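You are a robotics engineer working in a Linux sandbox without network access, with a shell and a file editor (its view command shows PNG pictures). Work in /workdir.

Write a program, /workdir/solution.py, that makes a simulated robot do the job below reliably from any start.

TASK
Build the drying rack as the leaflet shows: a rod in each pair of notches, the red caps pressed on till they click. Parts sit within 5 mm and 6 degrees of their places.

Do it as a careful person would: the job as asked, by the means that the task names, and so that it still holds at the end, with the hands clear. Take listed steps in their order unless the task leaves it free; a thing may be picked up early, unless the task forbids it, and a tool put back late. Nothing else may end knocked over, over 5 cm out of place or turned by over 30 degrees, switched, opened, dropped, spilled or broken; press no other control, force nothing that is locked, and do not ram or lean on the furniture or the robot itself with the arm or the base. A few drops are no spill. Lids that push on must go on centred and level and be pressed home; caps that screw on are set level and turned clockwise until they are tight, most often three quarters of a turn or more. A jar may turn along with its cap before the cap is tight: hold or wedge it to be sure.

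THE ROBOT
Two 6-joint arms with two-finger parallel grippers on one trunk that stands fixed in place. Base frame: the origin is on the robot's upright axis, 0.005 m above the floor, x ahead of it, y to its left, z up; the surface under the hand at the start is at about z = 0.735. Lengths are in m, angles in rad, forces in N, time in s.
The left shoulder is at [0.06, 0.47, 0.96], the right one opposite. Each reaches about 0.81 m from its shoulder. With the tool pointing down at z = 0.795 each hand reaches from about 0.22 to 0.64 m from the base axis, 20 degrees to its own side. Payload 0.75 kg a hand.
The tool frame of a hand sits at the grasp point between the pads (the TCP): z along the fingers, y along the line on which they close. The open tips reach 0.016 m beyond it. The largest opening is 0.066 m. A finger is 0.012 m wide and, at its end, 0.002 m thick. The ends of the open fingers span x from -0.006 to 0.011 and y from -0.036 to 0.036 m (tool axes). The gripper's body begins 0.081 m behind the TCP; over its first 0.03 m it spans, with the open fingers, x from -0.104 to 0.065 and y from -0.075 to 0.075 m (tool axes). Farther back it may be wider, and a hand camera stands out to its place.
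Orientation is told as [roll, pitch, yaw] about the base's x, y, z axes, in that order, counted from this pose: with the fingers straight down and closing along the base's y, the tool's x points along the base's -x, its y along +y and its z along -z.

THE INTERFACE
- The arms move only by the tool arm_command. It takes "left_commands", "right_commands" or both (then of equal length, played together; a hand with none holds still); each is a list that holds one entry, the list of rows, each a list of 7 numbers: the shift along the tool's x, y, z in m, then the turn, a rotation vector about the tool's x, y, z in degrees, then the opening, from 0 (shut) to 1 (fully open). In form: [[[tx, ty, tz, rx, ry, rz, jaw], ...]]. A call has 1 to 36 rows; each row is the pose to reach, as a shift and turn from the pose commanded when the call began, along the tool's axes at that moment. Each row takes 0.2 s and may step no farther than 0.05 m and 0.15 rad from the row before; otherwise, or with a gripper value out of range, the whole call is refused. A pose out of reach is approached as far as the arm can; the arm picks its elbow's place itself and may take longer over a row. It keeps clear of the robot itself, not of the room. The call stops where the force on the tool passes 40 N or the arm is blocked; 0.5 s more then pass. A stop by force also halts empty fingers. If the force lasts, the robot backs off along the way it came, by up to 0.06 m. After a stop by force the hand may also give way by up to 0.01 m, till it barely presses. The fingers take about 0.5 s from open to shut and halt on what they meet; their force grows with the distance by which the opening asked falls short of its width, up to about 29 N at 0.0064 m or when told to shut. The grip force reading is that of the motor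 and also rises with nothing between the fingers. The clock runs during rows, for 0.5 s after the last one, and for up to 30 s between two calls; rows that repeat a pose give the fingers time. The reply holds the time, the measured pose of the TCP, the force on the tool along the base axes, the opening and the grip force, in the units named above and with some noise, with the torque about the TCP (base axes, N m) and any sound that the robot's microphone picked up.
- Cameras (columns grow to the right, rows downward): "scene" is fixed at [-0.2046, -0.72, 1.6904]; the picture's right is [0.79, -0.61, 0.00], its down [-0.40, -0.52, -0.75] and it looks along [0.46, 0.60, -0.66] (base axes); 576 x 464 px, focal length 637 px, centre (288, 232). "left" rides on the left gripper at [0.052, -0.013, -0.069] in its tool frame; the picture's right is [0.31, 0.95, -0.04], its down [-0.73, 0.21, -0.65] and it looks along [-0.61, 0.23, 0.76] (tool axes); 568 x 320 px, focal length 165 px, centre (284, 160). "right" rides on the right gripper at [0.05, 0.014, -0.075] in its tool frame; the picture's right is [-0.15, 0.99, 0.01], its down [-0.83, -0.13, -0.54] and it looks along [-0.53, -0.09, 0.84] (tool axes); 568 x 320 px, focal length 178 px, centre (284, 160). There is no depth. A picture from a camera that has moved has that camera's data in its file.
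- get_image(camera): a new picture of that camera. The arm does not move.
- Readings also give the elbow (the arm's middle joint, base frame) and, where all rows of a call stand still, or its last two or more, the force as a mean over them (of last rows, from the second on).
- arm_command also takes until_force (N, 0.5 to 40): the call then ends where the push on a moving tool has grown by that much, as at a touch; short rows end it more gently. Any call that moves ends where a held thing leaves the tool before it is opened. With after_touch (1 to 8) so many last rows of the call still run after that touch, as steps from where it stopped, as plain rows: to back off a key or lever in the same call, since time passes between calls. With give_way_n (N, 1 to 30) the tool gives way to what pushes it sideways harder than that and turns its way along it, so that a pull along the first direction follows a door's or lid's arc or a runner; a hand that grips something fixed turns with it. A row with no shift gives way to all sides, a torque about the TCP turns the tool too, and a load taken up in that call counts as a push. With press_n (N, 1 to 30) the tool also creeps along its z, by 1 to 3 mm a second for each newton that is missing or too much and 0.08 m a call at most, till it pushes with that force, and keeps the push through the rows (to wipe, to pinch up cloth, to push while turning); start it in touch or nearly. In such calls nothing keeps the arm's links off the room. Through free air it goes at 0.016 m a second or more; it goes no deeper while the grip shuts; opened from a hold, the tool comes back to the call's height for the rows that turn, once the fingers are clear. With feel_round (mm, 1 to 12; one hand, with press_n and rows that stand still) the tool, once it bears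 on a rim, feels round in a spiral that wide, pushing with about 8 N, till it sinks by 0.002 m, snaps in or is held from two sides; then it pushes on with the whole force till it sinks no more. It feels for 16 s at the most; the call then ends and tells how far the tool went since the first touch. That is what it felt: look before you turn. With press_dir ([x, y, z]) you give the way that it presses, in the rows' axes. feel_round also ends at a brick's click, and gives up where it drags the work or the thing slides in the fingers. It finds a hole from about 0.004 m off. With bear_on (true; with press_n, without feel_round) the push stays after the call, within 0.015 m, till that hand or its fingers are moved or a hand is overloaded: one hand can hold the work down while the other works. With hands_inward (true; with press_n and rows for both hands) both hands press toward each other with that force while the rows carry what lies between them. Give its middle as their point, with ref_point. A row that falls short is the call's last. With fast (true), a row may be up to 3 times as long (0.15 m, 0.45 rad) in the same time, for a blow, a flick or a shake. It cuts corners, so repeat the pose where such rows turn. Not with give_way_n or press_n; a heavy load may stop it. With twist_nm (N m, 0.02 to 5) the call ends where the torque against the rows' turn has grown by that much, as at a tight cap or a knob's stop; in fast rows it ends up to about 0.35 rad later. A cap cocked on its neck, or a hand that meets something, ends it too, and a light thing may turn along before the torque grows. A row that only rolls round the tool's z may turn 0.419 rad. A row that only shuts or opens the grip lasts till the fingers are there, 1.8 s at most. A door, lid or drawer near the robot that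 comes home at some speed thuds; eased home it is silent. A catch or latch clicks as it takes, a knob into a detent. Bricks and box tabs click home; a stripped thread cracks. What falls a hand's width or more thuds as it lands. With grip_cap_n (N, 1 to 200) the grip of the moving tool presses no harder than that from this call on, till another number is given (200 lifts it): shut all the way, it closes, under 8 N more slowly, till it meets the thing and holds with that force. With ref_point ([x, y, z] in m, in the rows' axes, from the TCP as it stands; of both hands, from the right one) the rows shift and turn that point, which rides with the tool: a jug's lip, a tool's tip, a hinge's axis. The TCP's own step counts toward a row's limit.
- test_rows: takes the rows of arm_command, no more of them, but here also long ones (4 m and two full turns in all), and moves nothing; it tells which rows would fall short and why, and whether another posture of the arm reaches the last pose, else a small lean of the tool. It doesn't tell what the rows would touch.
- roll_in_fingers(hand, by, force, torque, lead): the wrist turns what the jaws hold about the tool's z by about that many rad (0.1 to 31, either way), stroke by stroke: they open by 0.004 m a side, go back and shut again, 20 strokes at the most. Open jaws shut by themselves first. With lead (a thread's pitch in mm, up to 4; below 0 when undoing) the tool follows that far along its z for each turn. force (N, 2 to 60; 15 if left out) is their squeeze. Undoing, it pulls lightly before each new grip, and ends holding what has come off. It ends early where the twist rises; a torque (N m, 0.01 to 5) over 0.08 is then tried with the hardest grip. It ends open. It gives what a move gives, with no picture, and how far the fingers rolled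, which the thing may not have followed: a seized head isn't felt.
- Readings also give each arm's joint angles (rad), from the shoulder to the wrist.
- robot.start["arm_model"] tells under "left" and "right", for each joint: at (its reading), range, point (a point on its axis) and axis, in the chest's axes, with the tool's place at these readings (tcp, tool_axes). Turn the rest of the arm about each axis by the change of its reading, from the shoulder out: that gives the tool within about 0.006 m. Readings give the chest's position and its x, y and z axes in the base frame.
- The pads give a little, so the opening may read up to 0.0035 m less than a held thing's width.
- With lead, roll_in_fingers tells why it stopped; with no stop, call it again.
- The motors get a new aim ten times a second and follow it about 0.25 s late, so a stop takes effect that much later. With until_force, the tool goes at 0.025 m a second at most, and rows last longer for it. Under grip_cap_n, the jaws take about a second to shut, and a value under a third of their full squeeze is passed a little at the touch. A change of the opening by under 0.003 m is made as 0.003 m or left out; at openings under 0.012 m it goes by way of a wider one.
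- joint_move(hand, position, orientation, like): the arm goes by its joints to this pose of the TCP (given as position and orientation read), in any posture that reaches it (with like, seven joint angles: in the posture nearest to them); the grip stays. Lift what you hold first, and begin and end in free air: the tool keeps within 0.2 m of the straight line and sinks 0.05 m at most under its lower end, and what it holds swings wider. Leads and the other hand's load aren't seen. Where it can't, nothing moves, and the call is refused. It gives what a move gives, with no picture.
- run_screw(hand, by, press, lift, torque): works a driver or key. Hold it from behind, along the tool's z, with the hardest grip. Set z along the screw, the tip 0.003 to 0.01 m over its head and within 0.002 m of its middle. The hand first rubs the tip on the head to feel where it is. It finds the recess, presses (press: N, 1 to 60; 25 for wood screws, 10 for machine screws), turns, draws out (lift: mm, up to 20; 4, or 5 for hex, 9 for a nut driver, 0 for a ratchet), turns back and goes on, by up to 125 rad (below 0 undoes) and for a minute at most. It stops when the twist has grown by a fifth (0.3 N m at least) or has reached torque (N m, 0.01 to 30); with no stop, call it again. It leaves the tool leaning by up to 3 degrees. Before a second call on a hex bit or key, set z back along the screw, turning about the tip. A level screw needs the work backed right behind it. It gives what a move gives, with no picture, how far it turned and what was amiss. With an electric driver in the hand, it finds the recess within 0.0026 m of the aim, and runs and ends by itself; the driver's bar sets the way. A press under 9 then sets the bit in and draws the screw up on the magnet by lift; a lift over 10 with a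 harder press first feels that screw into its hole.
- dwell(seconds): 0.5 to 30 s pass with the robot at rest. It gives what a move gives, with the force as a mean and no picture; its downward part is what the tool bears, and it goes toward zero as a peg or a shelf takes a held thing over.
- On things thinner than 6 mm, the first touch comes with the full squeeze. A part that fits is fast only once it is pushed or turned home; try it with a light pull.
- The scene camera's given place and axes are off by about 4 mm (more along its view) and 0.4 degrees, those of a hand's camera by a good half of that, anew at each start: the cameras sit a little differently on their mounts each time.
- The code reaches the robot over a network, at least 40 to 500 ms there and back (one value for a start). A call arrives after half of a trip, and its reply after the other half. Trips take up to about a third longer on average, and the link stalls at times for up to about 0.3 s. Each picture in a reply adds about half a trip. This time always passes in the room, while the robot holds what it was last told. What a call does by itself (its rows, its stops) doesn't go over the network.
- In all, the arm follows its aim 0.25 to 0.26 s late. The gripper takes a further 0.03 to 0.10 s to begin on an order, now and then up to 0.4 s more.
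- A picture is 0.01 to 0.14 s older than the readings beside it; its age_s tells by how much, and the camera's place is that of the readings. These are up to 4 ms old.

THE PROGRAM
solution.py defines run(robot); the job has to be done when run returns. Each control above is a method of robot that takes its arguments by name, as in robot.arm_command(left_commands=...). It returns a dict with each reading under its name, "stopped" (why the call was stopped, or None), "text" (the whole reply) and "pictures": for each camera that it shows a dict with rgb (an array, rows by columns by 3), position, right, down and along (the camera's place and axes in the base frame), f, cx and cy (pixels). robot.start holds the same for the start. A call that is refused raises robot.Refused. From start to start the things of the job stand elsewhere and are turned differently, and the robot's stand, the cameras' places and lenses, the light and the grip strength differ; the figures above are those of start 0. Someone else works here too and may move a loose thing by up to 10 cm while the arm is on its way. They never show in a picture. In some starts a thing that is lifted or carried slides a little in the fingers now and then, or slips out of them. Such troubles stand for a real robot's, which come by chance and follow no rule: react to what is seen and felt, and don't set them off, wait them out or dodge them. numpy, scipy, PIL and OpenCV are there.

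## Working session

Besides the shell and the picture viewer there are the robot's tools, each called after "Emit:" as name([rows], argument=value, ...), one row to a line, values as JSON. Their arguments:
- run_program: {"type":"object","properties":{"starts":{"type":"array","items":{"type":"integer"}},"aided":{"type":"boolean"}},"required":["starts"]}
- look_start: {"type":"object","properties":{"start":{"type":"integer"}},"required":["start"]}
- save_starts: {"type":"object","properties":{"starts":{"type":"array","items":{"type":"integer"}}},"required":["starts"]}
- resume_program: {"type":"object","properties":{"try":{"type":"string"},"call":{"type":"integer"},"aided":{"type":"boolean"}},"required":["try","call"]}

Start 0 reads:
t: 0.0
left_position: [0.3502, 0.2269, 1.0487]
left_orientation: [0.009, 0.014, -0.002]
left_wrist_force: [0.2, -0.5, 0.8]
left_moment: [0.06, 0.02, -0.02]
left_opening: 0.066
left_grip_force: 0.0
left_joint angles: [0.696, 0.075, 0.0, 1.517, 0.003, 1.566, 0.693]
left_elbow: [0.123, 0.4172, 1.2553]
right_position: [0.3391, -0.0961, 1.0265]
right_orientation: [-0.012, 0.009, 0.005]
right_wrist_force: [0.2, 0.4, -0.6]
right_moment: [0.0, -0.01, -0.02]
right_opening: 0.066
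right_grip_force: 0.0
right_joint angles: [0.929, 0.393, 0.0, 1.14, 0.002, 1.625, 0.923]
right_elbow: [0.162, -0.3341, 1.214]
chest position: [-0.0, -0.0003, 0.9601]
chest axes: [[1.0, 0.0003, 0.0], [-0.0003, 1.0, 0.0], [0.0, 0.0, 1.0]]
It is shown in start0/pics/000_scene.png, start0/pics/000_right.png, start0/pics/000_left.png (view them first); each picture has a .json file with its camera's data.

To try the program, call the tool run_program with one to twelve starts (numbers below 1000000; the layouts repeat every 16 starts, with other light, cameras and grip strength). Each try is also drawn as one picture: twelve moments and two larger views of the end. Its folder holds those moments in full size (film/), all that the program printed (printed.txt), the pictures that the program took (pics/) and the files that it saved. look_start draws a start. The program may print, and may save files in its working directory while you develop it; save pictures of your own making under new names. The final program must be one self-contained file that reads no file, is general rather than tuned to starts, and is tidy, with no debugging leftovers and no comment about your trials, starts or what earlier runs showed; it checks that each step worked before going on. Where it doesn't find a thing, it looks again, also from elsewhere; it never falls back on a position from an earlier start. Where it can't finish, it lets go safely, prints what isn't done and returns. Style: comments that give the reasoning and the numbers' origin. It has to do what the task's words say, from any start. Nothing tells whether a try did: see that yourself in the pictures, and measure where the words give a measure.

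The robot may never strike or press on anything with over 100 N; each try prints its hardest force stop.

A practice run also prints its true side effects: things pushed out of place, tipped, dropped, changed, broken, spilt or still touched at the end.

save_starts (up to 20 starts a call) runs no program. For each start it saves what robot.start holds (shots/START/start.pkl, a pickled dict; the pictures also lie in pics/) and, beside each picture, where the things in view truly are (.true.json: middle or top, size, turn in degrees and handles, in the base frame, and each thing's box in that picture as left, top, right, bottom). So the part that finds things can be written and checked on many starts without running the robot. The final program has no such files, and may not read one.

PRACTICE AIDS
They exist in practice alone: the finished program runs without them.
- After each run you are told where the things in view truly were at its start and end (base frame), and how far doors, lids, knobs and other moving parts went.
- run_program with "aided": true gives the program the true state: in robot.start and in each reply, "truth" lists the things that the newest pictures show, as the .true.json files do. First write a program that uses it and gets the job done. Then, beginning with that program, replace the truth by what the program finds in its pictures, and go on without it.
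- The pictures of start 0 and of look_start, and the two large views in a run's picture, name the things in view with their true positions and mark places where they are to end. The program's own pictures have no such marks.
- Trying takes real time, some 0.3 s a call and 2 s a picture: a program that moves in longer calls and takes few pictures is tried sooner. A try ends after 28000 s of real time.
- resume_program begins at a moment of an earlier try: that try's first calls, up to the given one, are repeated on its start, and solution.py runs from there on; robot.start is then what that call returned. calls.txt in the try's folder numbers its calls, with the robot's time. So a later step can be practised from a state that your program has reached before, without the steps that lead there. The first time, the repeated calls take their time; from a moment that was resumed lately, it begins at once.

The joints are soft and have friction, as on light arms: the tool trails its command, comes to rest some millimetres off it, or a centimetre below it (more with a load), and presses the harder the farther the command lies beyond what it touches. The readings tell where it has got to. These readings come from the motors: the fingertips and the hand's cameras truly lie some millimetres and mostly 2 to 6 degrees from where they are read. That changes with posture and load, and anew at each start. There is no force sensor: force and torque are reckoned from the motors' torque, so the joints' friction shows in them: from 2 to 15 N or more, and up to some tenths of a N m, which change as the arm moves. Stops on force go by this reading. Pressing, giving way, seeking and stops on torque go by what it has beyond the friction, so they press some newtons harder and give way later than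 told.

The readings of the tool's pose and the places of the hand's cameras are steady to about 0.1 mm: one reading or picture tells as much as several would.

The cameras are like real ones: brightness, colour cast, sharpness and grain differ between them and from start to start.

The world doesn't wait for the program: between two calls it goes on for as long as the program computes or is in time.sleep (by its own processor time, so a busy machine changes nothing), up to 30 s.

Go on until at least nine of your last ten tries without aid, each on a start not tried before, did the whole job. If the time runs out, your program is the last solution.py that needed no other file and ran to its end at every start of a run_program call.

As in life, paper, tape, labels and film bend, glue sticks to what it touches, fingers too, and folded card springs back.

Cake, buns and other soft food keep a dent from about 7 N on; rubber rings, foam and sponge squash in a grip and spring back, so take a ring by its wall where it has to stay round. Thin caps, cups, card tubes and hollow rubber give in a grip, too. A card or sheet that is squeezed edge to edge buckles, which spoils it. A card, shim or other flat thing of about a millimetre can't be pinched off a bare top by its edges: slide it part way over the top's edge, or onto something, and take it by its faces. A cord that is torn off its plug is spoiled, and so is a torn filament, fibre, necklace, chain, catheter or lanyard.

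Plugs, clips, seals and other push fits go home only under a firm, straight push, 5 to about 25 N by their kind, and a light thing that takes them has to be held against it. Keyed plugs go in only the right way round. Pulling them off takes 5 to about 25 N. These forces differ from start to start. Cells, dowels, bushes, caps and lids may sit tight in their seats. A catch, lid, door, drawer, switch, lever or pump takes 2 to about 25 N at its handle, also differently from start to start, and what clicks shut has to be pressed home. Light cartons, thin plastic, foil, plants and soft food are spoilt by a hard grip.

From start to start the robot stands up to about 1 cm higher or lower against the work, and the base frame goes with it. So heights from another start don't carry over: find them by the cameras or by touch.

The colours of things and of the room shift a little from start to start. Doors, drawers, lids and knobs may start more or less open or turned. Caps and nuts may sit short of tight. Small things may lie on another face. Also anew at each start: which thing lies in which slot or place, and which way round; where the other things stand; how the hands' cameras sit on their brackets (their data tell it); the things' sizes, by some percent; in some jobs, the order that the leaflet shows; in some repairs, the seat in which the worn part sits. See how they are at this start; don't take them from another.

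```bash
cd /workdir; ls -laR . | head -50; cat start0/pics/*.json; nproc; free -g
```

```text
.:
total 16
drwxr-xr-x  4 agent agent 4096 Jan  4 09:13 .
drwxr-xr-x 22 root  root  4096 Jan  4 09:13 ..
drwxr-xr-x  2 agent agent 4096 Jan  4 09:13 pics
drwxr-xr-x  3 agent agent 4096 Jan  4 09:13 start0

./pics:
total 8
drwxr-xr-x 2 agent agent 4096 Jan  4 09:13 .
drwxr-xr-x 4 agent agent 4096 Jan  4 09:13 ..

./start0:
total 12
drwxr-xr-x 3 agent agent 4096 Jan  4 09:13 .
drwxr-xr-x 4 agent agent 4096 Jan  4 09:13 ..
drwxr-xr-x 2 agent agent 4096 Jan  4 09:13 pics

./start0/pics:
total 1100
drwxr-xr-x 2 agent agent   4096 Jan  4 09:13 .
drwxr-xr-x 3 agent agent   4096 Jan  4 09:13 ..
-rw-r--r-- 1 agent agent    196 Jan  1  1970 000_left.json
-rw-r--r-- 1 agent agent 333932 Jan  1  1970 000_left.png
-rw-r--r-- 1 agent agent    201 Jan  1  1970 000_right.json
-rw-r--r-- 1 agent agent 297794 Jan  1  1970 000_right.png
-rw-r--r-- 1 agent agent    198 Jan  1  1970 000_scene.json
-rw-r--r-- 1 agent agent 470023 Jan  1  1970 000_scene.png
{"position": [0.2992, 0.2139, 1.1196], "right": [-0.3098, 0.9494, 0.0531], "down": [0.737, 0.2045, 0.6442], "along": [0.6007, 0.2387, -0.763], "f": 165.3, "cx": 284.0, "cy": 160.0, "age_s": 0.042}{"position": [0.2888, -0.0818, 1.1016], "right": [0.1484, 0.9888, -0.0185], "down": [0.8366, -0.1156, 0.5356], "along": [0.5274, -0.0949, -0.8443], "f": 178.0, "cx": 284.0, "cy": 160.0, "age_s": 0.035}{"position": [-0.2046, -0.72, 1.6904], "right": [0.7943, -0.6076, 0.0], "down": [-0.4008, -0.5239, -0.7516], "along": [0.4566, 0.5969, -0.6597], "f": 637.4, "cx": 288.0, "cy": 232.0, "age_s": 0.048}2
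               total        used        free      shared  buff/cache   available
Mem:               3           0           3           0           0           3
Swap:              0           0           0
```

View /workdir/start0/pics/000_scene.png

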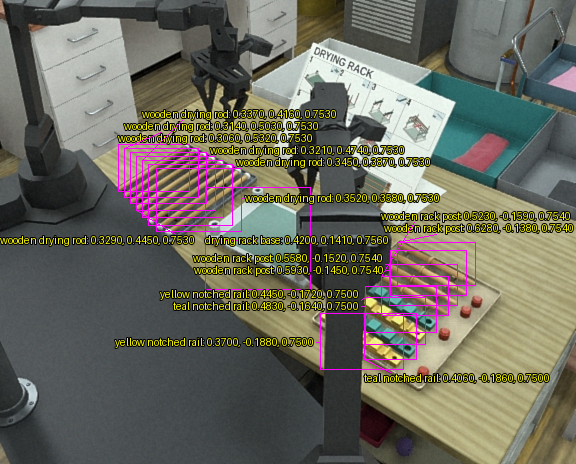

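View /workdir/start0/pics/000_right.png

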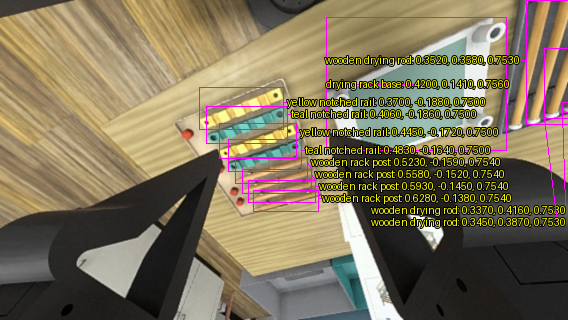

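View /workdir/start0/pics/000_left.png

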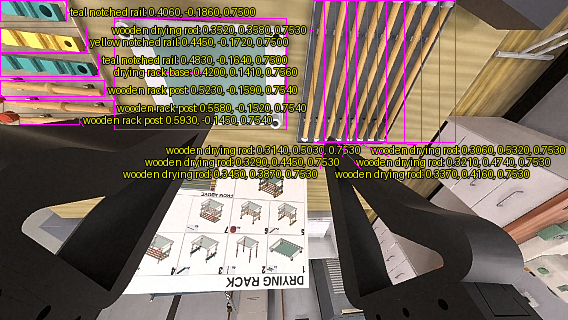

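Emit:
save_starts(starts=[0,1,2,3,4,5,6,7,8,9,10,11,12,13,14,15])

```text
shots/0: start.pkl, pics/000_scene.true.json, pics/000_right.true.json, pics/000_left.true.json
shots/1: start.pkl, pics/000_scene.true.json, pics/000_right.true.json, pics/000_left.true.json
shots/2: start.pkl, pics/000_scene.true.json, pics/000_right.true.json, pics/000_left.true.json
shots/3: start.pkl, pics/000_scene.true.json, pics/000_right.true.json, pics/000_left.true.json
shots/4: start.pkl, pics/000_scene.true.json, pics/000_right.true.json, pics/000_left.true.json
shots/5: start.pkl, pics/000_scene.true.json, pics/000_right.true.json, pics/000_left.true.json
shots/6: start.pkl, pics/000_scene.true.json, pics/000_right.true.json, pics/000_left.true.json
shots/7: start.pkl, pics/000_scene.true.json, pics/000_right.true.json, pics/000_left.true.json
shots/8: start.pkl, pics/000_scene.true.json, pics/000_right.true.json, pics/000_left.true.json
shots/9: start.pkl, pics/000_scene.true.json, pics/000_right.true.json, pics/000_left.true.json
shots/10: start.pkl, pics/000_scene.true.json, pics/000_right.true.json, pics/000_left.true.json
shots/11: start.pkl, pics/000_scene.true.json, pics/000_right.true.json, pics/000_left.true.json
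shots/12: start.pkl, pics/000_scene.true.json, pics/000_right.true.json, pics/000_left.true.json
shots/13: start.pkl, pics/000_scene.true.json, pics/000_right.true.json, pics/000_left.true.json
shots/14: start.pkl, pics/000_scene.true.json, pics/000_right.true.json, pics/000_left.true.json
shots/15: start.pkl, pics/000_scene.true.json, pics/000_right.true.json, pics/000_left.true.json
```

```bash
cd /workdir; ls -R shots | head -30; cat shots/0/pics/*scene*.true.json; python3 -c "
import pickle
d=pickle.load(open('shots/0/start.pkl','rb'))
for k,v in d.items():
    if k!='pictures': print(k,':',v)
"
```

```text
shots:
0
1
10
11
12
13
14
15
2
3
4
5
6
7
8
9

shots/0:
pics
start.pkl

shots/0/pics:
000_left.json
000_left.png
000_left.true.json
000_right.json
000_right.png
000_right.true.json
000_scene.json
{"time_s": 0.0, "things": [{"name": "drying rack base", "centre": [0.42, 0.141, 0.756], "size": [0.272, 0.188, 0.042], "yaw": -74.0, "tilt": 0, "foot_top_z": [0.735, 0.777], "box": [205, 187, 310, 289]}, {"name": "wooden rack post", "centre": [0.628, -0.138, 0.754], "size": [0.021, 0.021, 0.184], "yaw": -168.0, "tilt": 90, "foot_top_z": [0.743, 0.765], "box": [397, 242, 475, 285]}, {"name": "wooden rack post", "centre": [0.593, -0.145, 0.754], "size": [0.021, 0.021, 0.184], "yaw": -168.0, "tilt": 90, "foot_top_z": [0.743, 0.765], "box": [390, 250, 466, 295]}, {"name": "wooden rack post", "centre": [0.558, -0.152, 0.754], "size": [0.021, 0.021, 0.184], "yaw": -168.0, "tilt": 90, "foot_top_z": [0.743, 0.765], "box": [389, 264, 457, 305]}, {"name": "wooden rack post", "centre": [0.523, -0.159, 0.754], "size": [0.021, 0.021, 0.184], "yaw": -168.0, "tilt": 90, "foot_top_z": [0.743, 0.765], "box": [381, 276, 448, 315]}, {"name": "teal notched rail", "centre": [0.483, -0.164, 0.75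], "size": [0.021, 0.177, 0.021], "yaw": -168.0, "tilt": 0, "foot_top_z": [0.74, 0.761], "box": [365, 286, 436, 332]}, {"name": "teal notched rail", "centre": [0.406, -0.186, 0.75], "size": [0.021, 0.177, 0.021], "yaw": -169.0, "tilt": 0, "foot_top_z": [0.74, 0.761], "box": [364, 313, 416, 359]}, {"name": "wooden drying rod", "centre": [0.306, 0.532, 0.753], "size": [0.017, 0.017, 0.282], "yaw": 105.0, "tilt": 90, "foot_top_z": [0.745, 0.761], "box": [118, 144, 189, 191]}, {"name": "wooden drying rod", "centre": [0.314, 0.503, 0.753], "size": [0.017, 0.017, 0.282], "yaw": -75.0, "tilt": 90, "foot_top_z": [0.745, 0.761], "box": [124, 148, 198, 197]}, {"name": "wooden drying rod", "centre": [0.321, 0.474, 0.753], "size": [0.017, 0.017, 0.282], "yaw": -75.0, "tilt": 90, "foot_top_z": [0.745, 0.761], "box": [130, 152, 206, 203]}, {"name": "wooden drying rod", "centre": [0.329, 0.445, 0.753], "size": [0.017, 0.017, 0.282], "yaw": -75.0, "tilt": 90, "foot_top_z": [0.745, 0.761], "box": [136, 156, 215, 210]}, {"name": "yellow notched rail", "centre": [0.37, -0.188, 0.75], "size": [0.021, 0.177, 0.021], "yaw": -168.0, "tilt": 0, "foot_top_z": [0.74, 0.761], "box": [320, 313, 403, 369]}, {"name": "yellow notched rail", "centre": [0.445, -0.172, 0.75], "size": [0.021, 0.177, 0.021], "yaw": -168.0, "tilt": 0, "foot_top_z": [0.74, 0.761], "box": [365, 297, 425, 344]}, {"name": "wooden drying rod", "centre": [0.337, 0.416, 0.753], "size": [0.017, 0.017, 0.282], "yaw": -75.0, "tilt": 90, "foot_top_z": [0.745, 0.761], "box": [142, 160, 223, 217]}, {"name": "wooden drying rod", "centre": [0.345, 0.387, 0.753], "size": [0.017, 0.017, 0.282], "yaw": -75.0, "tilt": 90, "foot_top_z": [0.745, 0.761], "box": [148, 164, 232, 225]}, {"name": "wooden drying rod", "centre": [0.352, 0.358, 0.753],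 "size": [0.017, 0.017, 0.282], "yaw": -75.0, "tilt": 90, "foot_top_z": [0.745, 0.761], "box": [156, 168, 241, 231]}]}stopped : None
text : t: 0.0
left_position: [0.3502, 0.2269, 1.0487]
left_orientation: [0.009, 0.014, -0.002]
left_wrist_force: [0.2, -0.5, 0.8]
left_moment: [0.06, 0.02, -0.02]
left_opening: 0.066
left_grip_force: 0.0
left_joint angles: [0.696, 0.075, 0.0, 1.517, 0.003, 1.566, 0.693]
left_elbow: [0.123, 0.4172, 1.2553]
right_position: [0.3391, -0.0961, 1.0265]
right_orientation: [-0.012, 0.009, 0.005]
right_wrist_force: [0.2, 0.4, -0.6]
right_moment: [0.0, -0.01, -0.02]
right_opening: 0.066
right_grip_force: 0.0
right_joint angles: [0.929, 0.393, 0.0, 1.14, 0.002, 1.625, 0.923]
right_elbow: [0.162, -0.3341, 1.214]
chest position: [-0.0, -0.0003, 0.9601]
chest axes: [[1.0, 0.0003, 0.0], [-0.0003, 1.0, 0.0], [0.0, 0.0, 1.0]]
t : 0.0
left_position : [0.3502, 0.2269, 1.0487]
left_orientation : [0.009, 0.014, -0.002]
left_wrist_force : [0.2, -0.5, 0.8]
left_moment : [0.06, 0.02, -0.02]
left_opening : 0.066
left_grip_force : 0.0
left_joint angles : [0.696, 0.075, 0.0, 1.517, 0.003, 1.566, 0.693]
left_elbow : [0.123, 0.4172, 1.2553]
right_position : [0.3391, -0.0961, 1.0265]
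right_orientation : [-0.012, 0.009, 0.005]
right_wrist_force : [0.2, 0.4, -0.6]
right_moment : [0.0, -0.01, -0.02]
right_opening : 0.066
right_grip_force : 0.0
right_joint angles : [0.929, 0.393, 0.0, 1.14, 0.002, 1.625, 0.923]
right_elbow : [0.162, -0.3341, 1.214]
chest position : [-0.0, -0.0003, 0.9601]
chest axes : [[1.0, 0.0003, 0.0], [-0.0003, 1.0, 0.0], [0.0, 0.0, 1.0]]
arm_model : {'left': {'at': [0.69604, 0.07557, 0.00017, 1.51652, 0.00279, 1.56573, 0.69359], 'range': [[-3.05433, 3.05433], [-1.81514, 1.22173], [0.0, 0.0], [0.03491, 3.10669], [-3.05433, 3.05433], [-1.8326, 2.19911], [-3.05433, 3.05433]], 'point': [[0.06, 0.47, -0.048], [0.06, 0.47, 0.0], [0.06, 0.47, 0.0], [0.1229, 0.4174, 0.2947], [0.2764, 0.2892, 0.2904], [0.3531, 0.2251, 0.2883], [0.3516, 0.226, 0.1835]], 'axis': [[0.0, 0.0, -1.0], [0.6412, 0.7674, 0.0], [0.0, 0.0, 0.0], [0.6412, 0.7674, 0.0], [-0.7672, 0.6411, 0.0213], [0.6412, 0.7674, -0.0028], [0.0143, -0.0083, 0.9999]], 'slides': [False, False, False, False, False, False, False], 'tcp': [0.3503, 0.2267, 0.0885], 'tool_axes': [[-0.9999, 0.0016, 0.0135], [0.0017, 1.0, 0.0083], [-0.0135, 0.0083, -0.9999]]}, 'right': {'at': [0.92904, 0.39218, 0.0, 1.1397, 0.00105, 1.62525, 0.92345], 'range': [[-3.05433, 3.05433], [-1.81514, 1.22173], [0.0, 0.0], [0.03491, 3.10669], [-3.05433, 3.05433], [-1.8326, 2.19911], [-3.05433, 3.05433]], 'point': [[0.06, -0.47, -0.0481], [0.06, -0.47, 0.0], [0.06, -0.47, 0.0], [0.1616, -0.3341, 0.2545], [0.2812, -0.174, 0.2622], [0.341, -0.0939, 0.2661], [0.34, -0.0952, 0.1613]], 'axis': [[0.0, 0.0, 1.0], [-0.8011, 0.5986, 0.0], [0.0, 0.0, 0.0], [-0.8011, 0.5986, 0.0], [0.5981, 0.8005, 0.0388], [-0.8011, 0.5986, 0.0011], [-0.0102, -0.0119, -0.9999]], 'slides': [False, False, False, False, False, False, False], 'tcp': [0.3391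, -0.0963, 0.0664], 'tool_axes': [[-0.9999, -0.0049, 0.0095], [-0.005, 0.9999, -0.0118], [-0.0094, -0.0119, -0.9999]]}}
```

```bash
cd /workdir; mkdir -p tmp; cat > mont.py <<'E'
import sys,cv2,numpy as np
def mont(files,out,cols=2,scale=1.0):
    ims=[cv2.imread(f) if isinstance(f,str) else f for f in files]
    ims=[cv2.resize(i,None,fx=scale,fy=scale,interpolation=cv2.INTER_CUBIC if scale>1 else cv2.INTER_AREA) for i in ims]
    h=max(i.shape[0] for i in ims);w=max(i.shape[1] for i in ims)
    rows=(len(ims)+cols-1)//cols
    M=np.zeros((rows*h,cols*w,3),np.uint8)
    for k,i in enumerate(ims):
        M[k//cols*h:k//cols*h+i.shape[0],k%cols*w:k%cols*w+i.shape[1]]=i
    cv2.imwrite(out,M)
if __name__=='__main__':
    mont(sys.argv[4:],sys.argv[1],int(sys.argv[2]),float(sys.argv[3]))
E
python3 mont.py tmp/a.png 3 1 shots/{0,1,2,3,4,5,6,7,8}/pics/000_scene.png
python3 mont.py tmp/b.png 3 1 shots/{9,10,11,12,13,14,15}/pics/000_scene.png
python3 mont.py tmp/c.png 1 3 shots/0/pics/000_scene.png
python3 mont.py tmp/d.png 1 3 shots/0/pics/000_left.png; python3 -c "import cv2,scipy,numpy,sys;print(cv2.__version__,scipy.__version__,numpy.__version__,sys.version)"; pip list 2>/dev/null; which gcc g++ cc
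```

```text
4.12.0 1.16.1 2.3.5 3.13.15 (main, Aug  5 2026, 12:25:43) [GCC 15.3.0]which: no gcc in (/usr/local/sbin:/usr/local/bin:/usr/sbin:/usr/bin:/sbin:/bin)
which: no g++ in (/usr/local/sbin:/usr/local/bin:/usr/sbin:/usr/bin:/sbin:/bin)
which: no cc in (/usr/local/sbin:/usr/local/bin:/usr/sbin:/usr/bin:/sbin:/bin)
```

View /workdir/tmp/a.png

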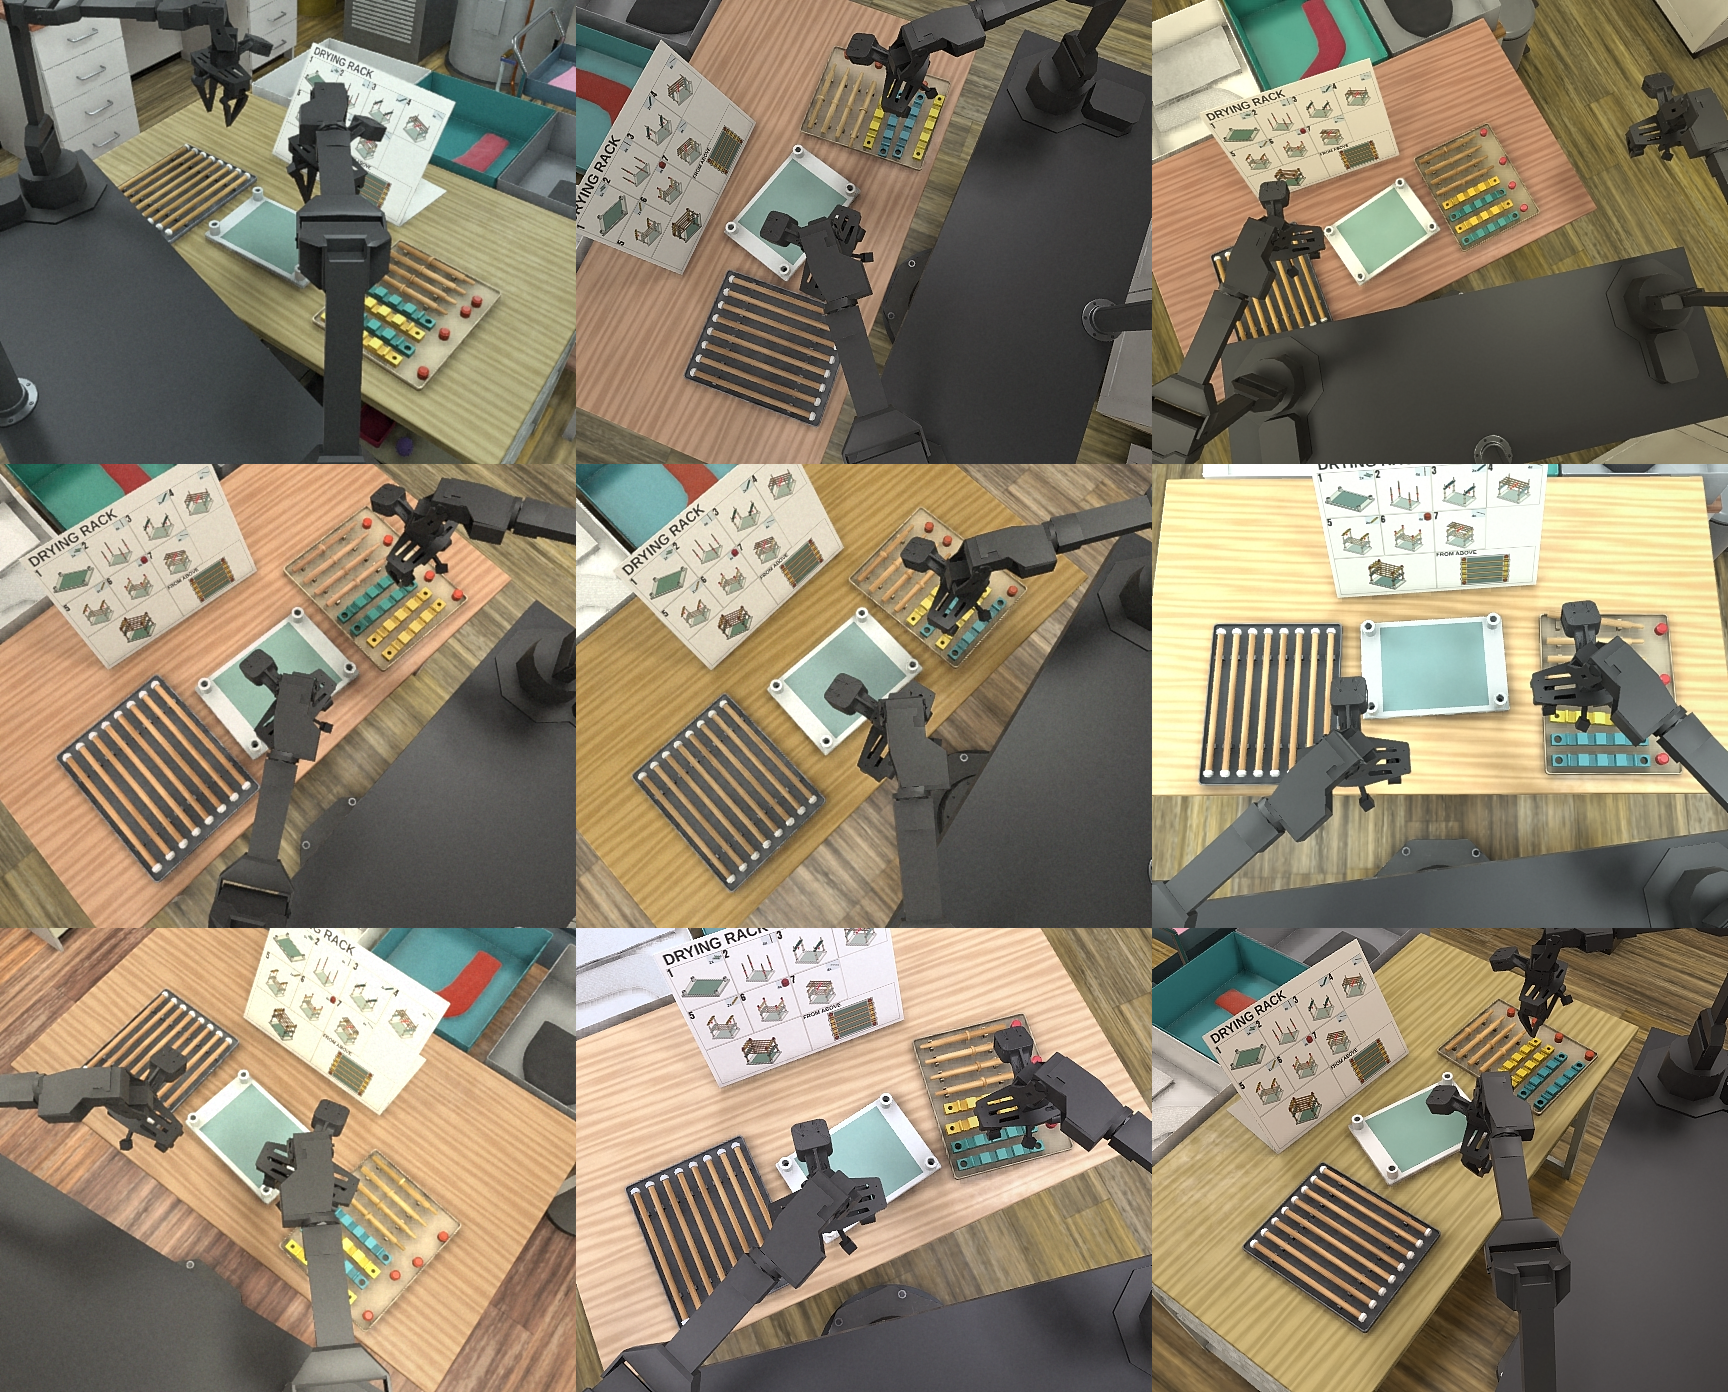

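View /workdir/tmp/d.png

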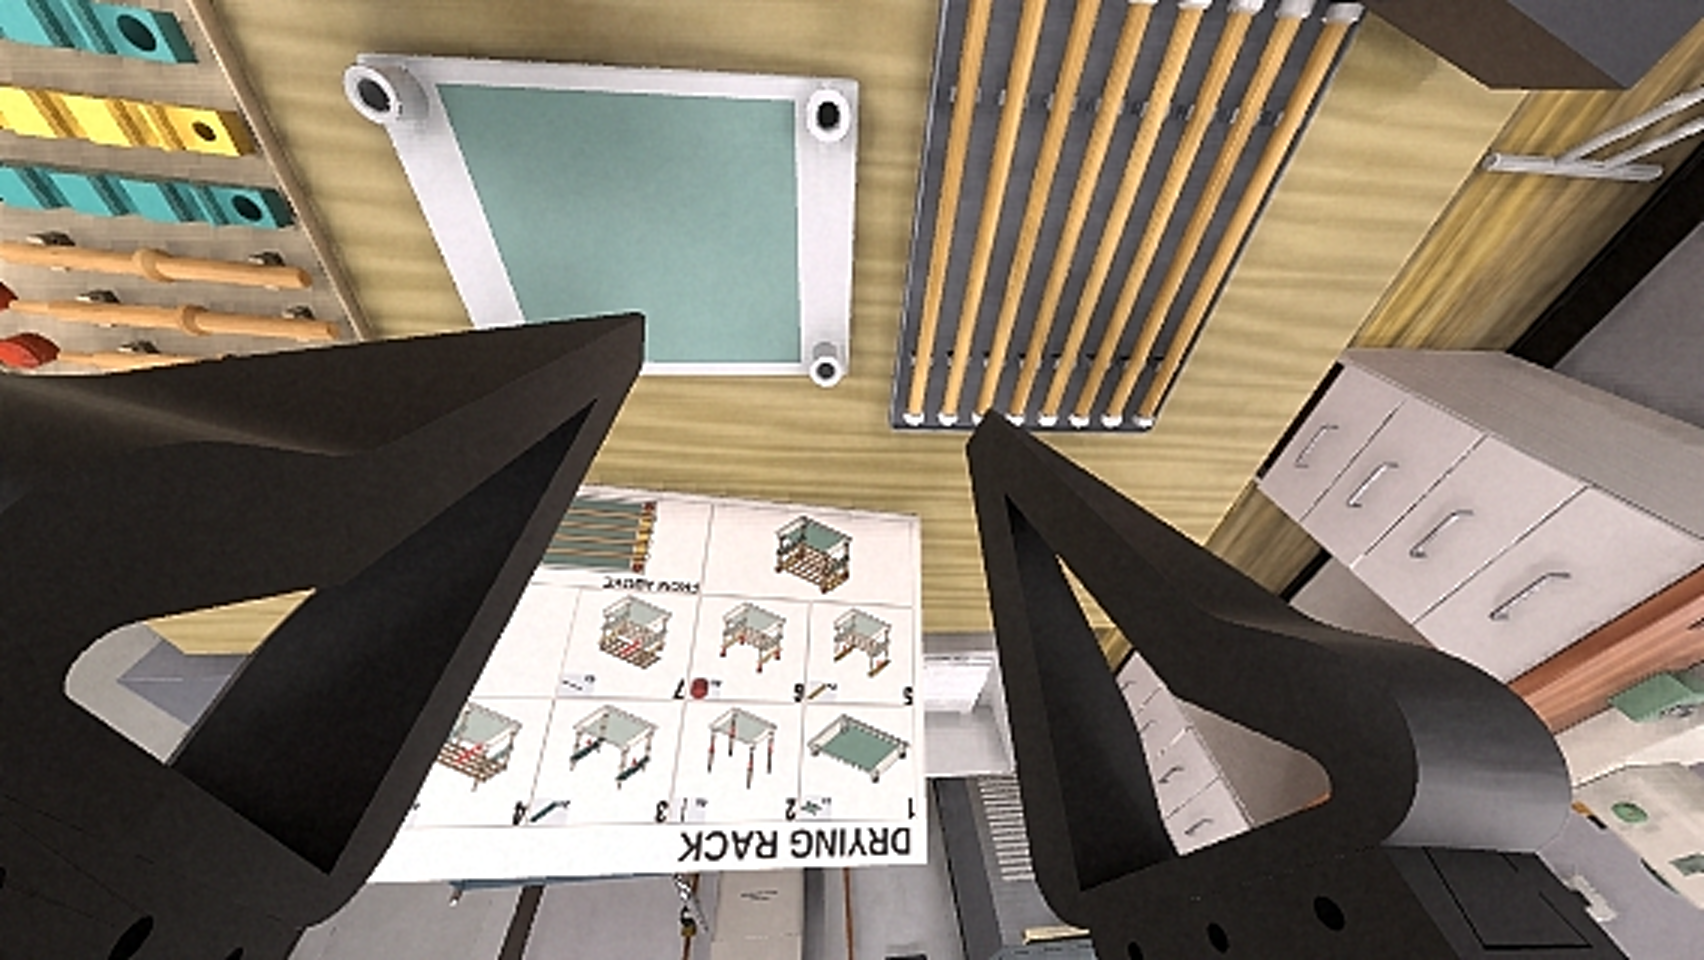

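View /workdir/tmp/b.png

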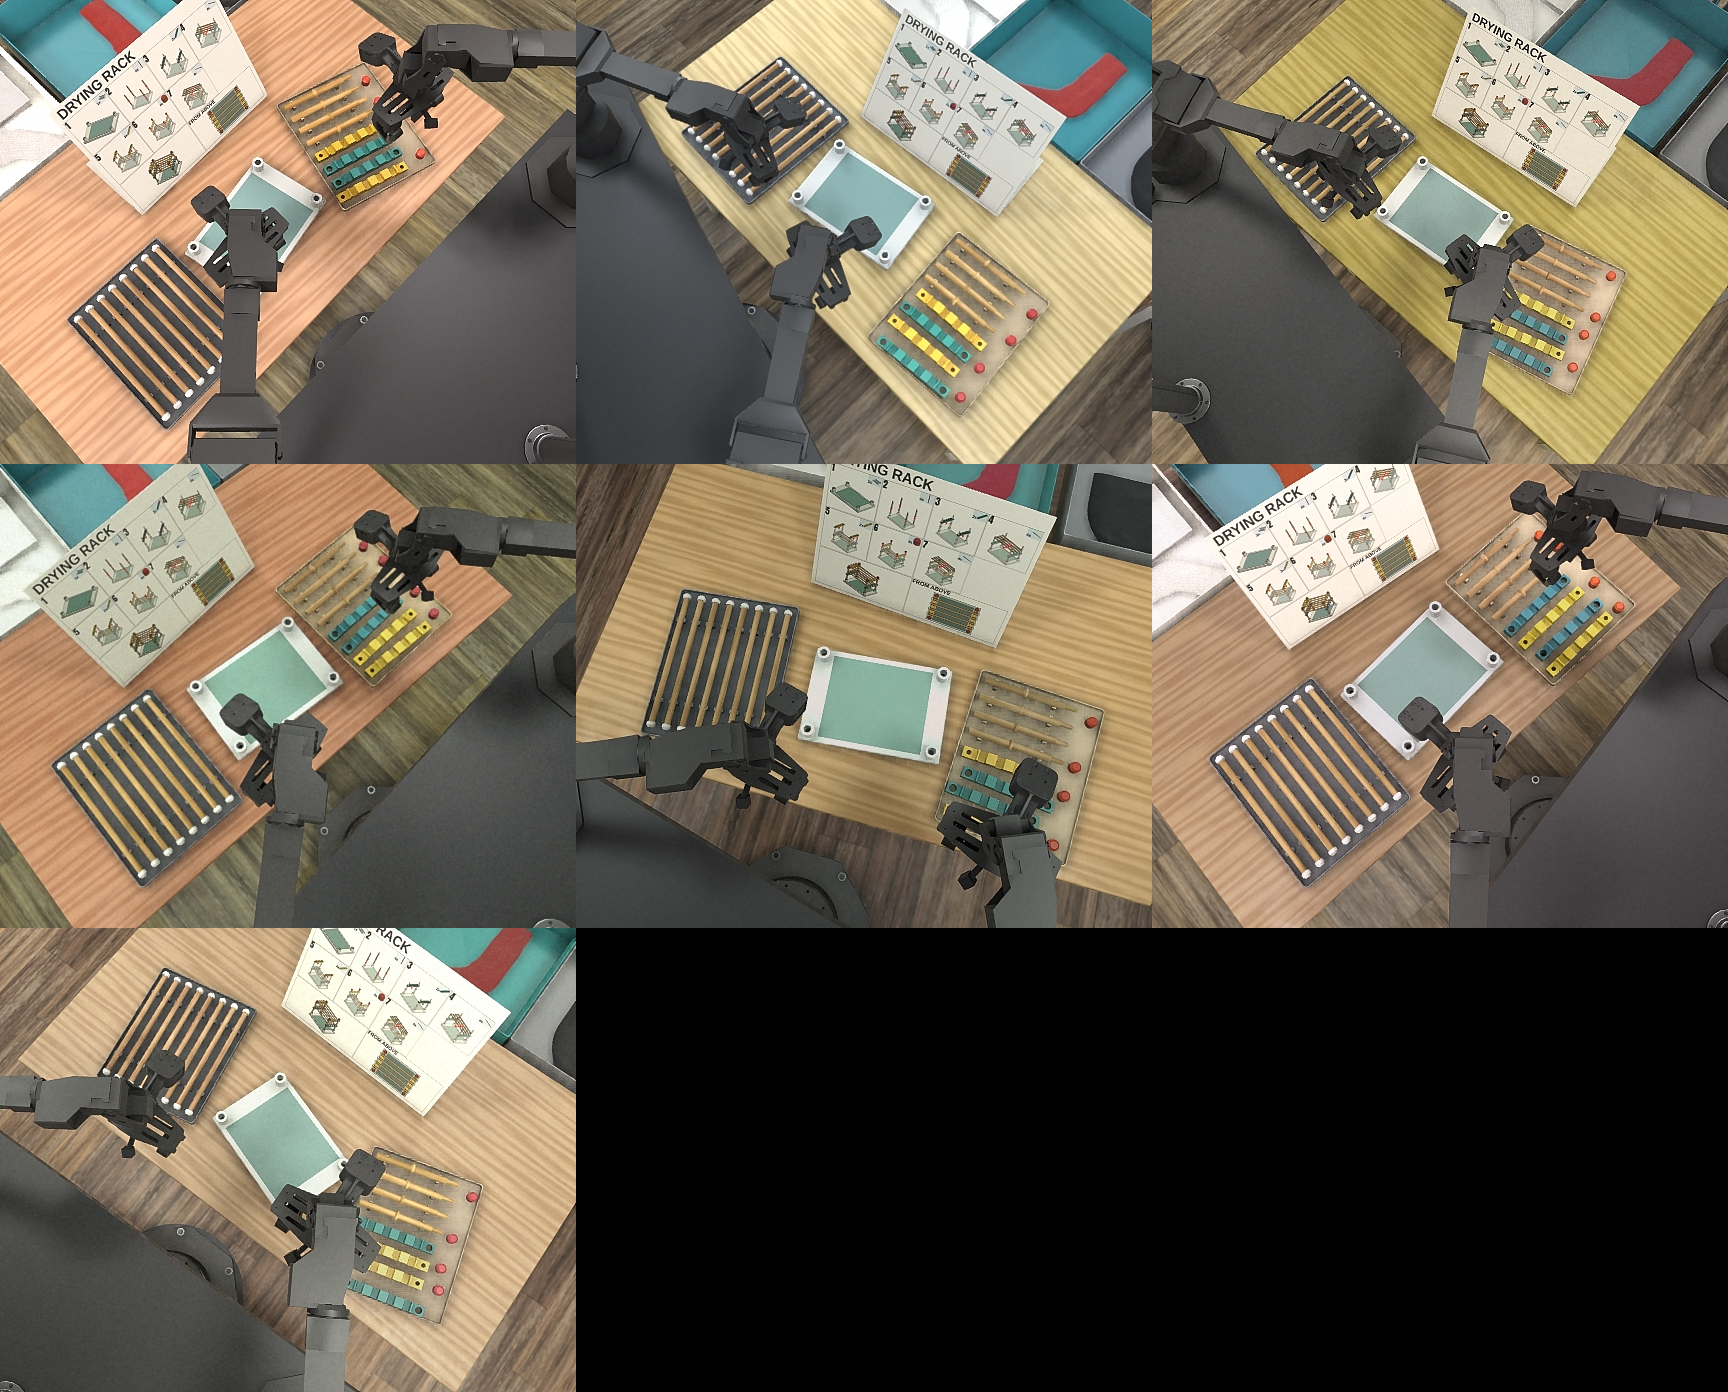

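```bash
cd /workdir; python3 -c "
import json,glob,pickle
for s in range(16):
    T={}
    for c in ['scene','left','right']:
        for t in json.load(open(f'shots/{s}/pics/000_{c}.true.json'))['things']:
            T[(t['name'],tuple(t['centre']))]=t
    d=pickle.load(open(f'shots/{s}/start.pkl','rb'))
    print('---',s,d['pictures']['scene']['position'],d['pictures']['scene']['f'],d['left_position'],d['right_position'],d['pictures']['left']['f'],d['pictures']['right']['f'])
    names=sorted(set(k[0] for k in T))
    for n in names:
        L=[t for k,t in sorted(T.items()) if k[0]==n]
        print('  ',n,len(L),L[0]['size'],L[0]['foot_top_z'],[(t['centre'][:2],t['yaw']) for t in (L[:1]+L[1:][-1:])], [k for k in L[0] if k not in ('name','centre','size','yaw','tilt','foot_top_z','box')])
"
```

```text
--- 0 [-0.2046 -0.72    1.6904] 637.4 [0.3502, 0.2269, 1.0487] [0.3391, -0.0961, 1.0265] 165.3 178.0
   drying rack base 1 [0.272, 0.188, 0.042] [0.735, 0.777] [([0.42, 0.141], -74.0)] []
   teal notched rail 2 [0.021, 0.177, 0.021] [0.74, 0.761] [([0.406, -0.186], -169.0), ([0.483, -0.164], -168.0)] []
   wooden drying rod 7 [0.017, 0.017, 0.282] [0.745, 0.761] [([0.306, 0.532], 105.0), ([0.352, 0.358], -75.0)] []
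   wooden rack post 4 [0.021, 0.021, 0.184] [0.743, 0.765] [([0.523, -0.159], -168.0), ([0.628, -0.138], -168.0)] []
   yellow notched rail 2 [0.021, 0.177, 0.021] [0.74, 0.761] [([0.37, -0.188], -168.0), ([0.445, -0.172], -168.0)] []
--- 1 [0.2339 0.2524 1.8578] 475.6 [0.328, 0.1297, 1.0298] [0.3537, -0.2201, 1.0074] 166.5 174.2
   drying rack base 1 [0.284, 0.196, 0.044] [0.739, 0.783] [([0.519, 0.03], -104.0)] []
   teal notched rail 2 [0.022, 0.184, 0.022] [0.744, 0.766] [([0.348, -0.29], -178.0), ([0.389, -0.277], -174.0)] []
   wooden drying rod 7 [0.017, 0.017, 0.294] [0.749, 0.766] [([0.418, 0.445], 95.0), ([0.433, 0.257], -85.0)] []
   wooden rack post 4 [0.022, 0.022, 0.192] [0.747, 0.771] [([0.468, -0.268], 4.0), ([0.581, -0.275], -176.0)] []
   yellow notched rail 2 [0.022, 0.184, 0.022] [0.744, 0.766] [([0.301, -0.306], 3.0), ([0.428, -0.284], 4.0)] []
--- 2 [0.1252 0.0647 1.9258] 426.9 [0.3139, 0.3172, 1.0657] [0.395, -0.4697, 1.035] 165.2 166.9
   drying rack base 1 [0.273, 0.188, 0.042] [0.742, 0.784] [([0.399, 0.166], -66.0)] []
   teal notched rail 2 [0.021, 0.177, 0.021] [0.747, 0.767] [([0.342, -0.135], 16.0), ([0.416, -0.114], 16.0)] []
   wooden drying rod 7 [0.017, 0.017, 0.282] [0.752, 0.768] [([0.28, 0.594], -79.0), ([0.315, 0.417], -79.0)] []
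   wooden rack post 4 [0.021, 0.021, 0.185] [0.75, 0.772] [([0.493, -0.096], -164.0), ([0.596, -0.067], -164.0)] []
   yellow notched rail 2 [0.021, 0.177, 0.021] [0.747, 0.767] [([0.379, -0.125], 16.0), ([0.453, -0.104], 16.0)] []
--- 3 [0.2007 0.1637 1.8418] 513.9 [0.3513, -0.0114, 0.9612] [0.3841, -0.3646, 1.0116] 163.4 168.9
   drying rack base 1 [0.307, 0.212, 0.048] [0.748, 0.796] [([0.481, -0.098], -97.0)] []
   teal notched rail 2 [0.023, 0.199, 0.023] [0.753, 0.777] [([0.424, -0.4], -6.0), ([0.467, -0.405], 174.0)] []
   wooden drying rod 7 [0.019, 0.019, 0.318] [0.759, 0.777] [([0.522, 0.14], -94.0), ([0.536, 0.343], 86.0)] []
   wooden rack post 4 [0.023, 0.023, 0.208] [0.756, 0.782] [([0.511, -0.413], 174.0), ([0.631, -0.426], 174.0)] []
   yellow notched rail 2 [0.023, 0.199, 0.023] [0.753, 0.777] [([0.337, -0.403], 178.0), ([0.38, -0.404], -4.0)] []
--- 4 [0.305  0.2427 1.8461] 520.7 [0.3376, 0.1024, 1.0238] [0.3822, -0.1646, 0.9771] 152.2 151.6
   drying rack base 1 [0.285, 0.197, 0.044] [0.738, 0.782] [([0.518, -0.002], -105.0)] []
   teal notched rail 2 [0.022, 0.185, 0.022] [0.743, 0.764] [([0.336, -0.262], -9.0), ([0.415, -0.274], 171.0)] []
   wooden drying rod 7 [0.017, 0.017, 0.295] [0.748, 0.765] [([0.574, 0.251], -102.0), ([0.615, 0.435], 78.0)] []
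   wooden rack post 4 [0.022, 0.022, 0.193] [0.746, 0.769] [([0.496, -0.29], 171.0), ([0.607, -0.307], 171.0)] []
   yellow notched rail 2 [0.022, 0.185, 0.022] [0.743, 0.764] [([0.375, -0.268], 174.0), ([0.455, -0.28], 171.0)] []
--- 5 [ 0.2392 -0.0377  1.8739] 570.6 [0.3446, 0.0716, 1.0164] [0.4057, -0.2606, 1.0176] 171.3 174.9
   drying rack base 1 [0.292, 0.201, 0.045] [0.745, 0.791] [([0.567, -0.063], -94.0)] []
   teal notched rail 2 [0.022, 0.189, 0.022] [0.75, 0.773] [([0.335, -0.362], 172.0), ([0.376, -0.367], 172.0)] []
   wooden drying rod 7 [0.018, 0.018, 0.302] [0.756, 0.773] [([0.527, 0.186], -97.0), ([0.551, 0.377], 83.0)] []
   wooden rack post 4 [0.022, 0.022, 0.197] [0.753, 0.777] [([0.499, -0.387], 172.0), ([0.619, -0.406], 163.0)] []
   yellow notched rail 2 [0.022, 0.189, 0.022] [0.75, 0.773] [([0.417, -0.373], -11.0), ([0.457, -0.378], 172.0)] []
--- 6 [ 0.1712 -0.3277  1.8284] 504.7 [0.3465, 0.0614, 0.9982] [0.3738, -0.2383, 1.0296] 164.4 170.9
   drying rack base 1 [0.272, 0.188, 0.042] [0.747, 0.79] [([0.505, -0.047], -105.0)] []
   teal notched rail 2 [0.021, 0.177, 0.021] [0.752, 0.773] [([0.356, -0.333], 166.0), ([0.426, -0.352], 166.0)] []
   wooden drying rod 7 [0.017, 0.017, 0.282] [0.757, 0.774] [([0.55, 0.184], -98.0), ([0.576, 0.363], 82.0)] []
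   wooden rack post 4 [0.021, 0.021, 0.184] [0.755, 0.777] [([0.464, -0.365], 166.0), ([0.568, -0.392], 166.0)] []
   yellow notched rail 2 [0.021, 0.177, 0.021] [0.752, 0.773] [([0.314, -0.323], 169.0), ([0.388, -0.343], 166.0)] []
--- 7 [0.2341 0.0491 1.825 ] 547.6 [0.3459, 0.0665, 1.021] [0.4351, -0.2511, 0.9694] 180.9 148.0
   drying rack base 1 [0.277, 0.191, 0.043] [0.733, 0.776] [([0.478, -0.004], -69.0)] []
   teal notched rail 2 [0.021, 0.18, 0.021] [0.738, 0.759] [([0.432, -0.288], -179.0), ([0.472, -0.287], -178.0)] []
   wooden drying rod 7 [0.017, 0.017, 0.287] [0.743, 0.76] [([0.393, 0.407], 102.0), ([0.433, 0.228], -78.0)] []
   wooden rack post 4 [0.021, 0.021, 0.187] [0.74, 0.764] [([0.59, -0.287], 2.0), ([0.698, -0.283], 2.0)] []
   yellow notched rail 2 [0.021, 0.18, 0.021] [0.738, 0.759] [([0.511, -0.286], -178.0), ([0.55, -0.294], 179.0)] []
--- 8 [0.123  0.6374 1.9165] 637.4 [0.3512, 0.0041, 0.9563] [0.382, -0.3292, 1.0016] 183.6 177.3
   drying rack base 1 [0.278, 0.192, 0.043] [0.743, 0.786] [([0.561, -0.143], -122.0)] []
   teal notched rail 2 [0.021, 0.18, 0.021] [0.748, 0.769] [([0.323, -0.404], -16.0), ([0.37, -0.413], 165.0)] []
   wooden drying rod 7 [0.017, 0.017, 0.288] [0.753, 0.769] [([0.566, 0.105], -98.0), ([0.591, 0.287], 82.0)] []
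   wooden rack post 4 [0.021, 0.021, 0.188] [0.751, 0.773] [([0.485, -0.446], 165.0), ([0.591, -0.473], 165.0)] []
   yellow notched rail 2 [0.021, 0.18, 0.021] [0.748, 0.769] [([0.409, -0.423], 165.0), ([0.447, -0.433], -15.0)] []
--- 9 [0.1808 0.2684 1.8183] 513.0 [0.3881, 0.151, 0.9477] [0.3669, -0.199, 1.0305] 170.9 183.1
   drying rack base 1 [0.278, 0.192, 0.043] [0.733, 0.776] [([0.49, 0.055], -79.0)] []
   teal notched rail 2 [0.021, 0.18, 0.021] [0.738, 0.759] [([0.412, -0.224], 164.0), ([0.45, -0.235], -16.0)] []
   wooden drying rod 7 [0.017, 0.017, 0.288] [0.743, 0.76] [([0.468, 0.429], -89.0), ([0.471, 0.275], -89.0)] []
   wooden rack post 4 [0.021, 0.021, 0.188] [0.741, 0.764] [([0.526, -0.259], 164.0), ([0.632, -0.288], 164.0)] []
   yellow notched rail 2 [0.021, 0.18, 0.021] [0.738, 0.759] [([0.38, -0.205], 163.0), ([0.488, -0.245], -16.0)] []
--- 10 [ 0.2474 -0.4428  2.1269] 637.4 [0.3342, 0.1138, 1.0408] [0.3235, -0.1408, 1.0415] 168.2 156.7
   drying rack base 1 [0.287, 0.198, 0.044] [0.731, 0.776] [([0.526, 0.051], -66.0)] []
   teal notched rail 2 [0.022, 0.186, 0.022] [0.736, 0.758] [([0.433, -0.333], 21.0), ([0.514, -0.293], -161.0)] []
   wooden drying rod 7 [0.017, 0.017, 0.297] [0.741, 0.759] [([0.396, 0.453], 103.0), ([0.44, 0.268], -77.0)] []
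   wooden rack post 4 [0.022, 0.022, 0.194] [0.739, 0.763] [([0.593, -0.269], -161.0), ([0.699, -0.232], -161.0)] []
   yellow notched rail 2 [0.022, 0.186, 0.022] [0.736, 0.758] [([0.476, -0.307], 19.0), ([0.558, -0.288], -162.0)] []
--- 11 [ 0.1457 -0.3815  2.1652] 637.4 [0.2826, 0.0578, 1.0489] [0.3515, -0.2259, 1.0685] 150.8 172.2
   drying rack base 1 [0.273, 0.188, 0.042] [0.749, 0.791] [([0.46, 0.0], -75.0)] []
   teal notched rail 2 [0.021, 0.177, 0.021] [0.754, 0.774] [([0.381, -0.343], -157.0), ([0.452, -0.312], 23.0)] []
   wooden drying rod 7 [0.017, 0.017, 0.283] [0.759, 0.775] [([0.363, 0.415], -84.0), ([0.382, 0.235], -84.0)] []
   wooden rack post 4 [0.021, 0.021, 0.185] [0.757, 0.779] [([0.526, -0.284], -157.0), ([0.624, -0.241], -157.0)] []
   yellow notched rail 2 [0.021, 0.177, 0.021] [0.754, 0.774] [([0.42, -0.334], 26.0), ([0.488, -0.297], -157.0)] []
--- 12 [0.2485 0.2135 1.8413] 509.2 [0.3284, 0.1298, 1.0174] [0.413, -0.241, 1.0002] 162.3 164.7
   drying rack base 1 [0.289, 0.199, 0.045] [0.742, 0.787] [([0.524, 0.003], -98.0)] []
   teal notched rail 2 [0.022, 0.187, 0.022] [0.747, 0.769] [([0.453, -0.274], 0.0), ([0.494, -0.276], 177.0)] []
   wooden drying rod 7 [0.018, 0.018, 0.299] [0.753, 0.77] [([0.546, 0.25], -94.0), ([0.56, 0.441], 86.0)] []
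   wooden rack post 4 [0.022, 0.022, 0.195] [0.751, 0.774] [([0.536, -0.281], 177.0), ([0.649, -0.287], 177.0)] []
   yellow notched rail 2 [0.022, 0.187, 0.022] [0.747, 0.769] [([0.371, -0.269], -5.0), ([0.412, -0.272], 177.0)] []
--- 13 [ 0.3026 -0.0946  1.8538] 556.5 [0.3374, 0.1016, 0.9964] [0.39, -0.2343, 1.047] 175.8 158.4
   drying rack base 1 [0.284, 0.196, 0.044] [0.747, 0.791] [([0.566, 0.029], -71.0)] []
   teal notched rail 2 [0.022, 0.184, 0.022] [0.752, 0.774] [([0.5, -0.261], -173.0), ([0.541, -0.274], 6.0)] []
   wooden drying rod 7 [0.017, 0.017, 0.294] [0.757, 0.775] [([0.442, 0.447], -71.0), ([0.504, 0.27], -71.0)] []
   wooden rack post 4 [0.022, 0.022, 0.192] [0.755, 0.779] [([0.623, -0.253], -171.0), ([0.733, -0.234], -171.0)] []
   yellow notched rail 2 [0.022, 0.184, 0.022] [0.752, 0.774] [([0.463, -0.276], -171.0), ([0.582, -0.256], 9.0)] []
--- 14 [0.3159 0.1881 1.8565] 519.4 [0.3391, 0.0978, 1.0385] [0.4462, -0.2935, 1.0] 166.3 147.1
   drying rack base 1 [0.303, 0.209, 0.047] [0.741, 0.788] [([0.549, -0.03], -94.0)] []
   teal notched rail 2 [0.023, 0.197, 0.023] [0.747, 0.77] [([0.368, -0.328], 172.0), ([0.459, -0.328], 174.0)] []
   wooden drying rod 7 [0.018, 0.018, 0.314] [0.752, 0.77] [([0.579, 0.205], -100.0), ([0.613, 0.403], 80.0)] []
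   wooden rack post 4 [0.023, 0.023, 0.205] [0.75, 0.775] [([0.503, -0.336], 174.0), ([0.621, -0.35], 174.0)] []
   yellow notched rail 2 [0.023, 0.197, 0.023] [0.747, 0.77] [([0.331, -0.314], 174.0), ([0.416, -0.323], 174.0)] []
--- 15 [ 0.2729 -0.2881  1.862 ] 524.0 [0.3484, 0.0499, 0.9763] [0.3474, -0.2934, 1.0768] 158.5 150.9
   drying rack base 1 [0.275, 0.189, 0.043] [0.733, 0.776] [([0.504, -0.119], -110.0)] []
   teal notched rail 2 [0.021, 0.178, 0.021] [0.738, 0.759] [([0.355, -0.474], 14.0), ([0.475, -0.426], -166.0)] []
   wooden drying rod 7 [0.017, 0.017, 0.284] [0.743, 0.76] [([0.548, 0.32], -82.0), ([0.574, 0.139], -82.0)] []
   wooden rack post 4 [0.021, 0.021, 0.186] [0.741, 0.764] [([0.513, -0.42], 14.0), ([0.619, -0.394], -166.0)] []
   yellow notched rail 2 [0.021, 0.178, 0.021] [0.738, 0.759] [([0.399, -0.444], 14.0), ([0.437, -0.435], -166.0)] []
```

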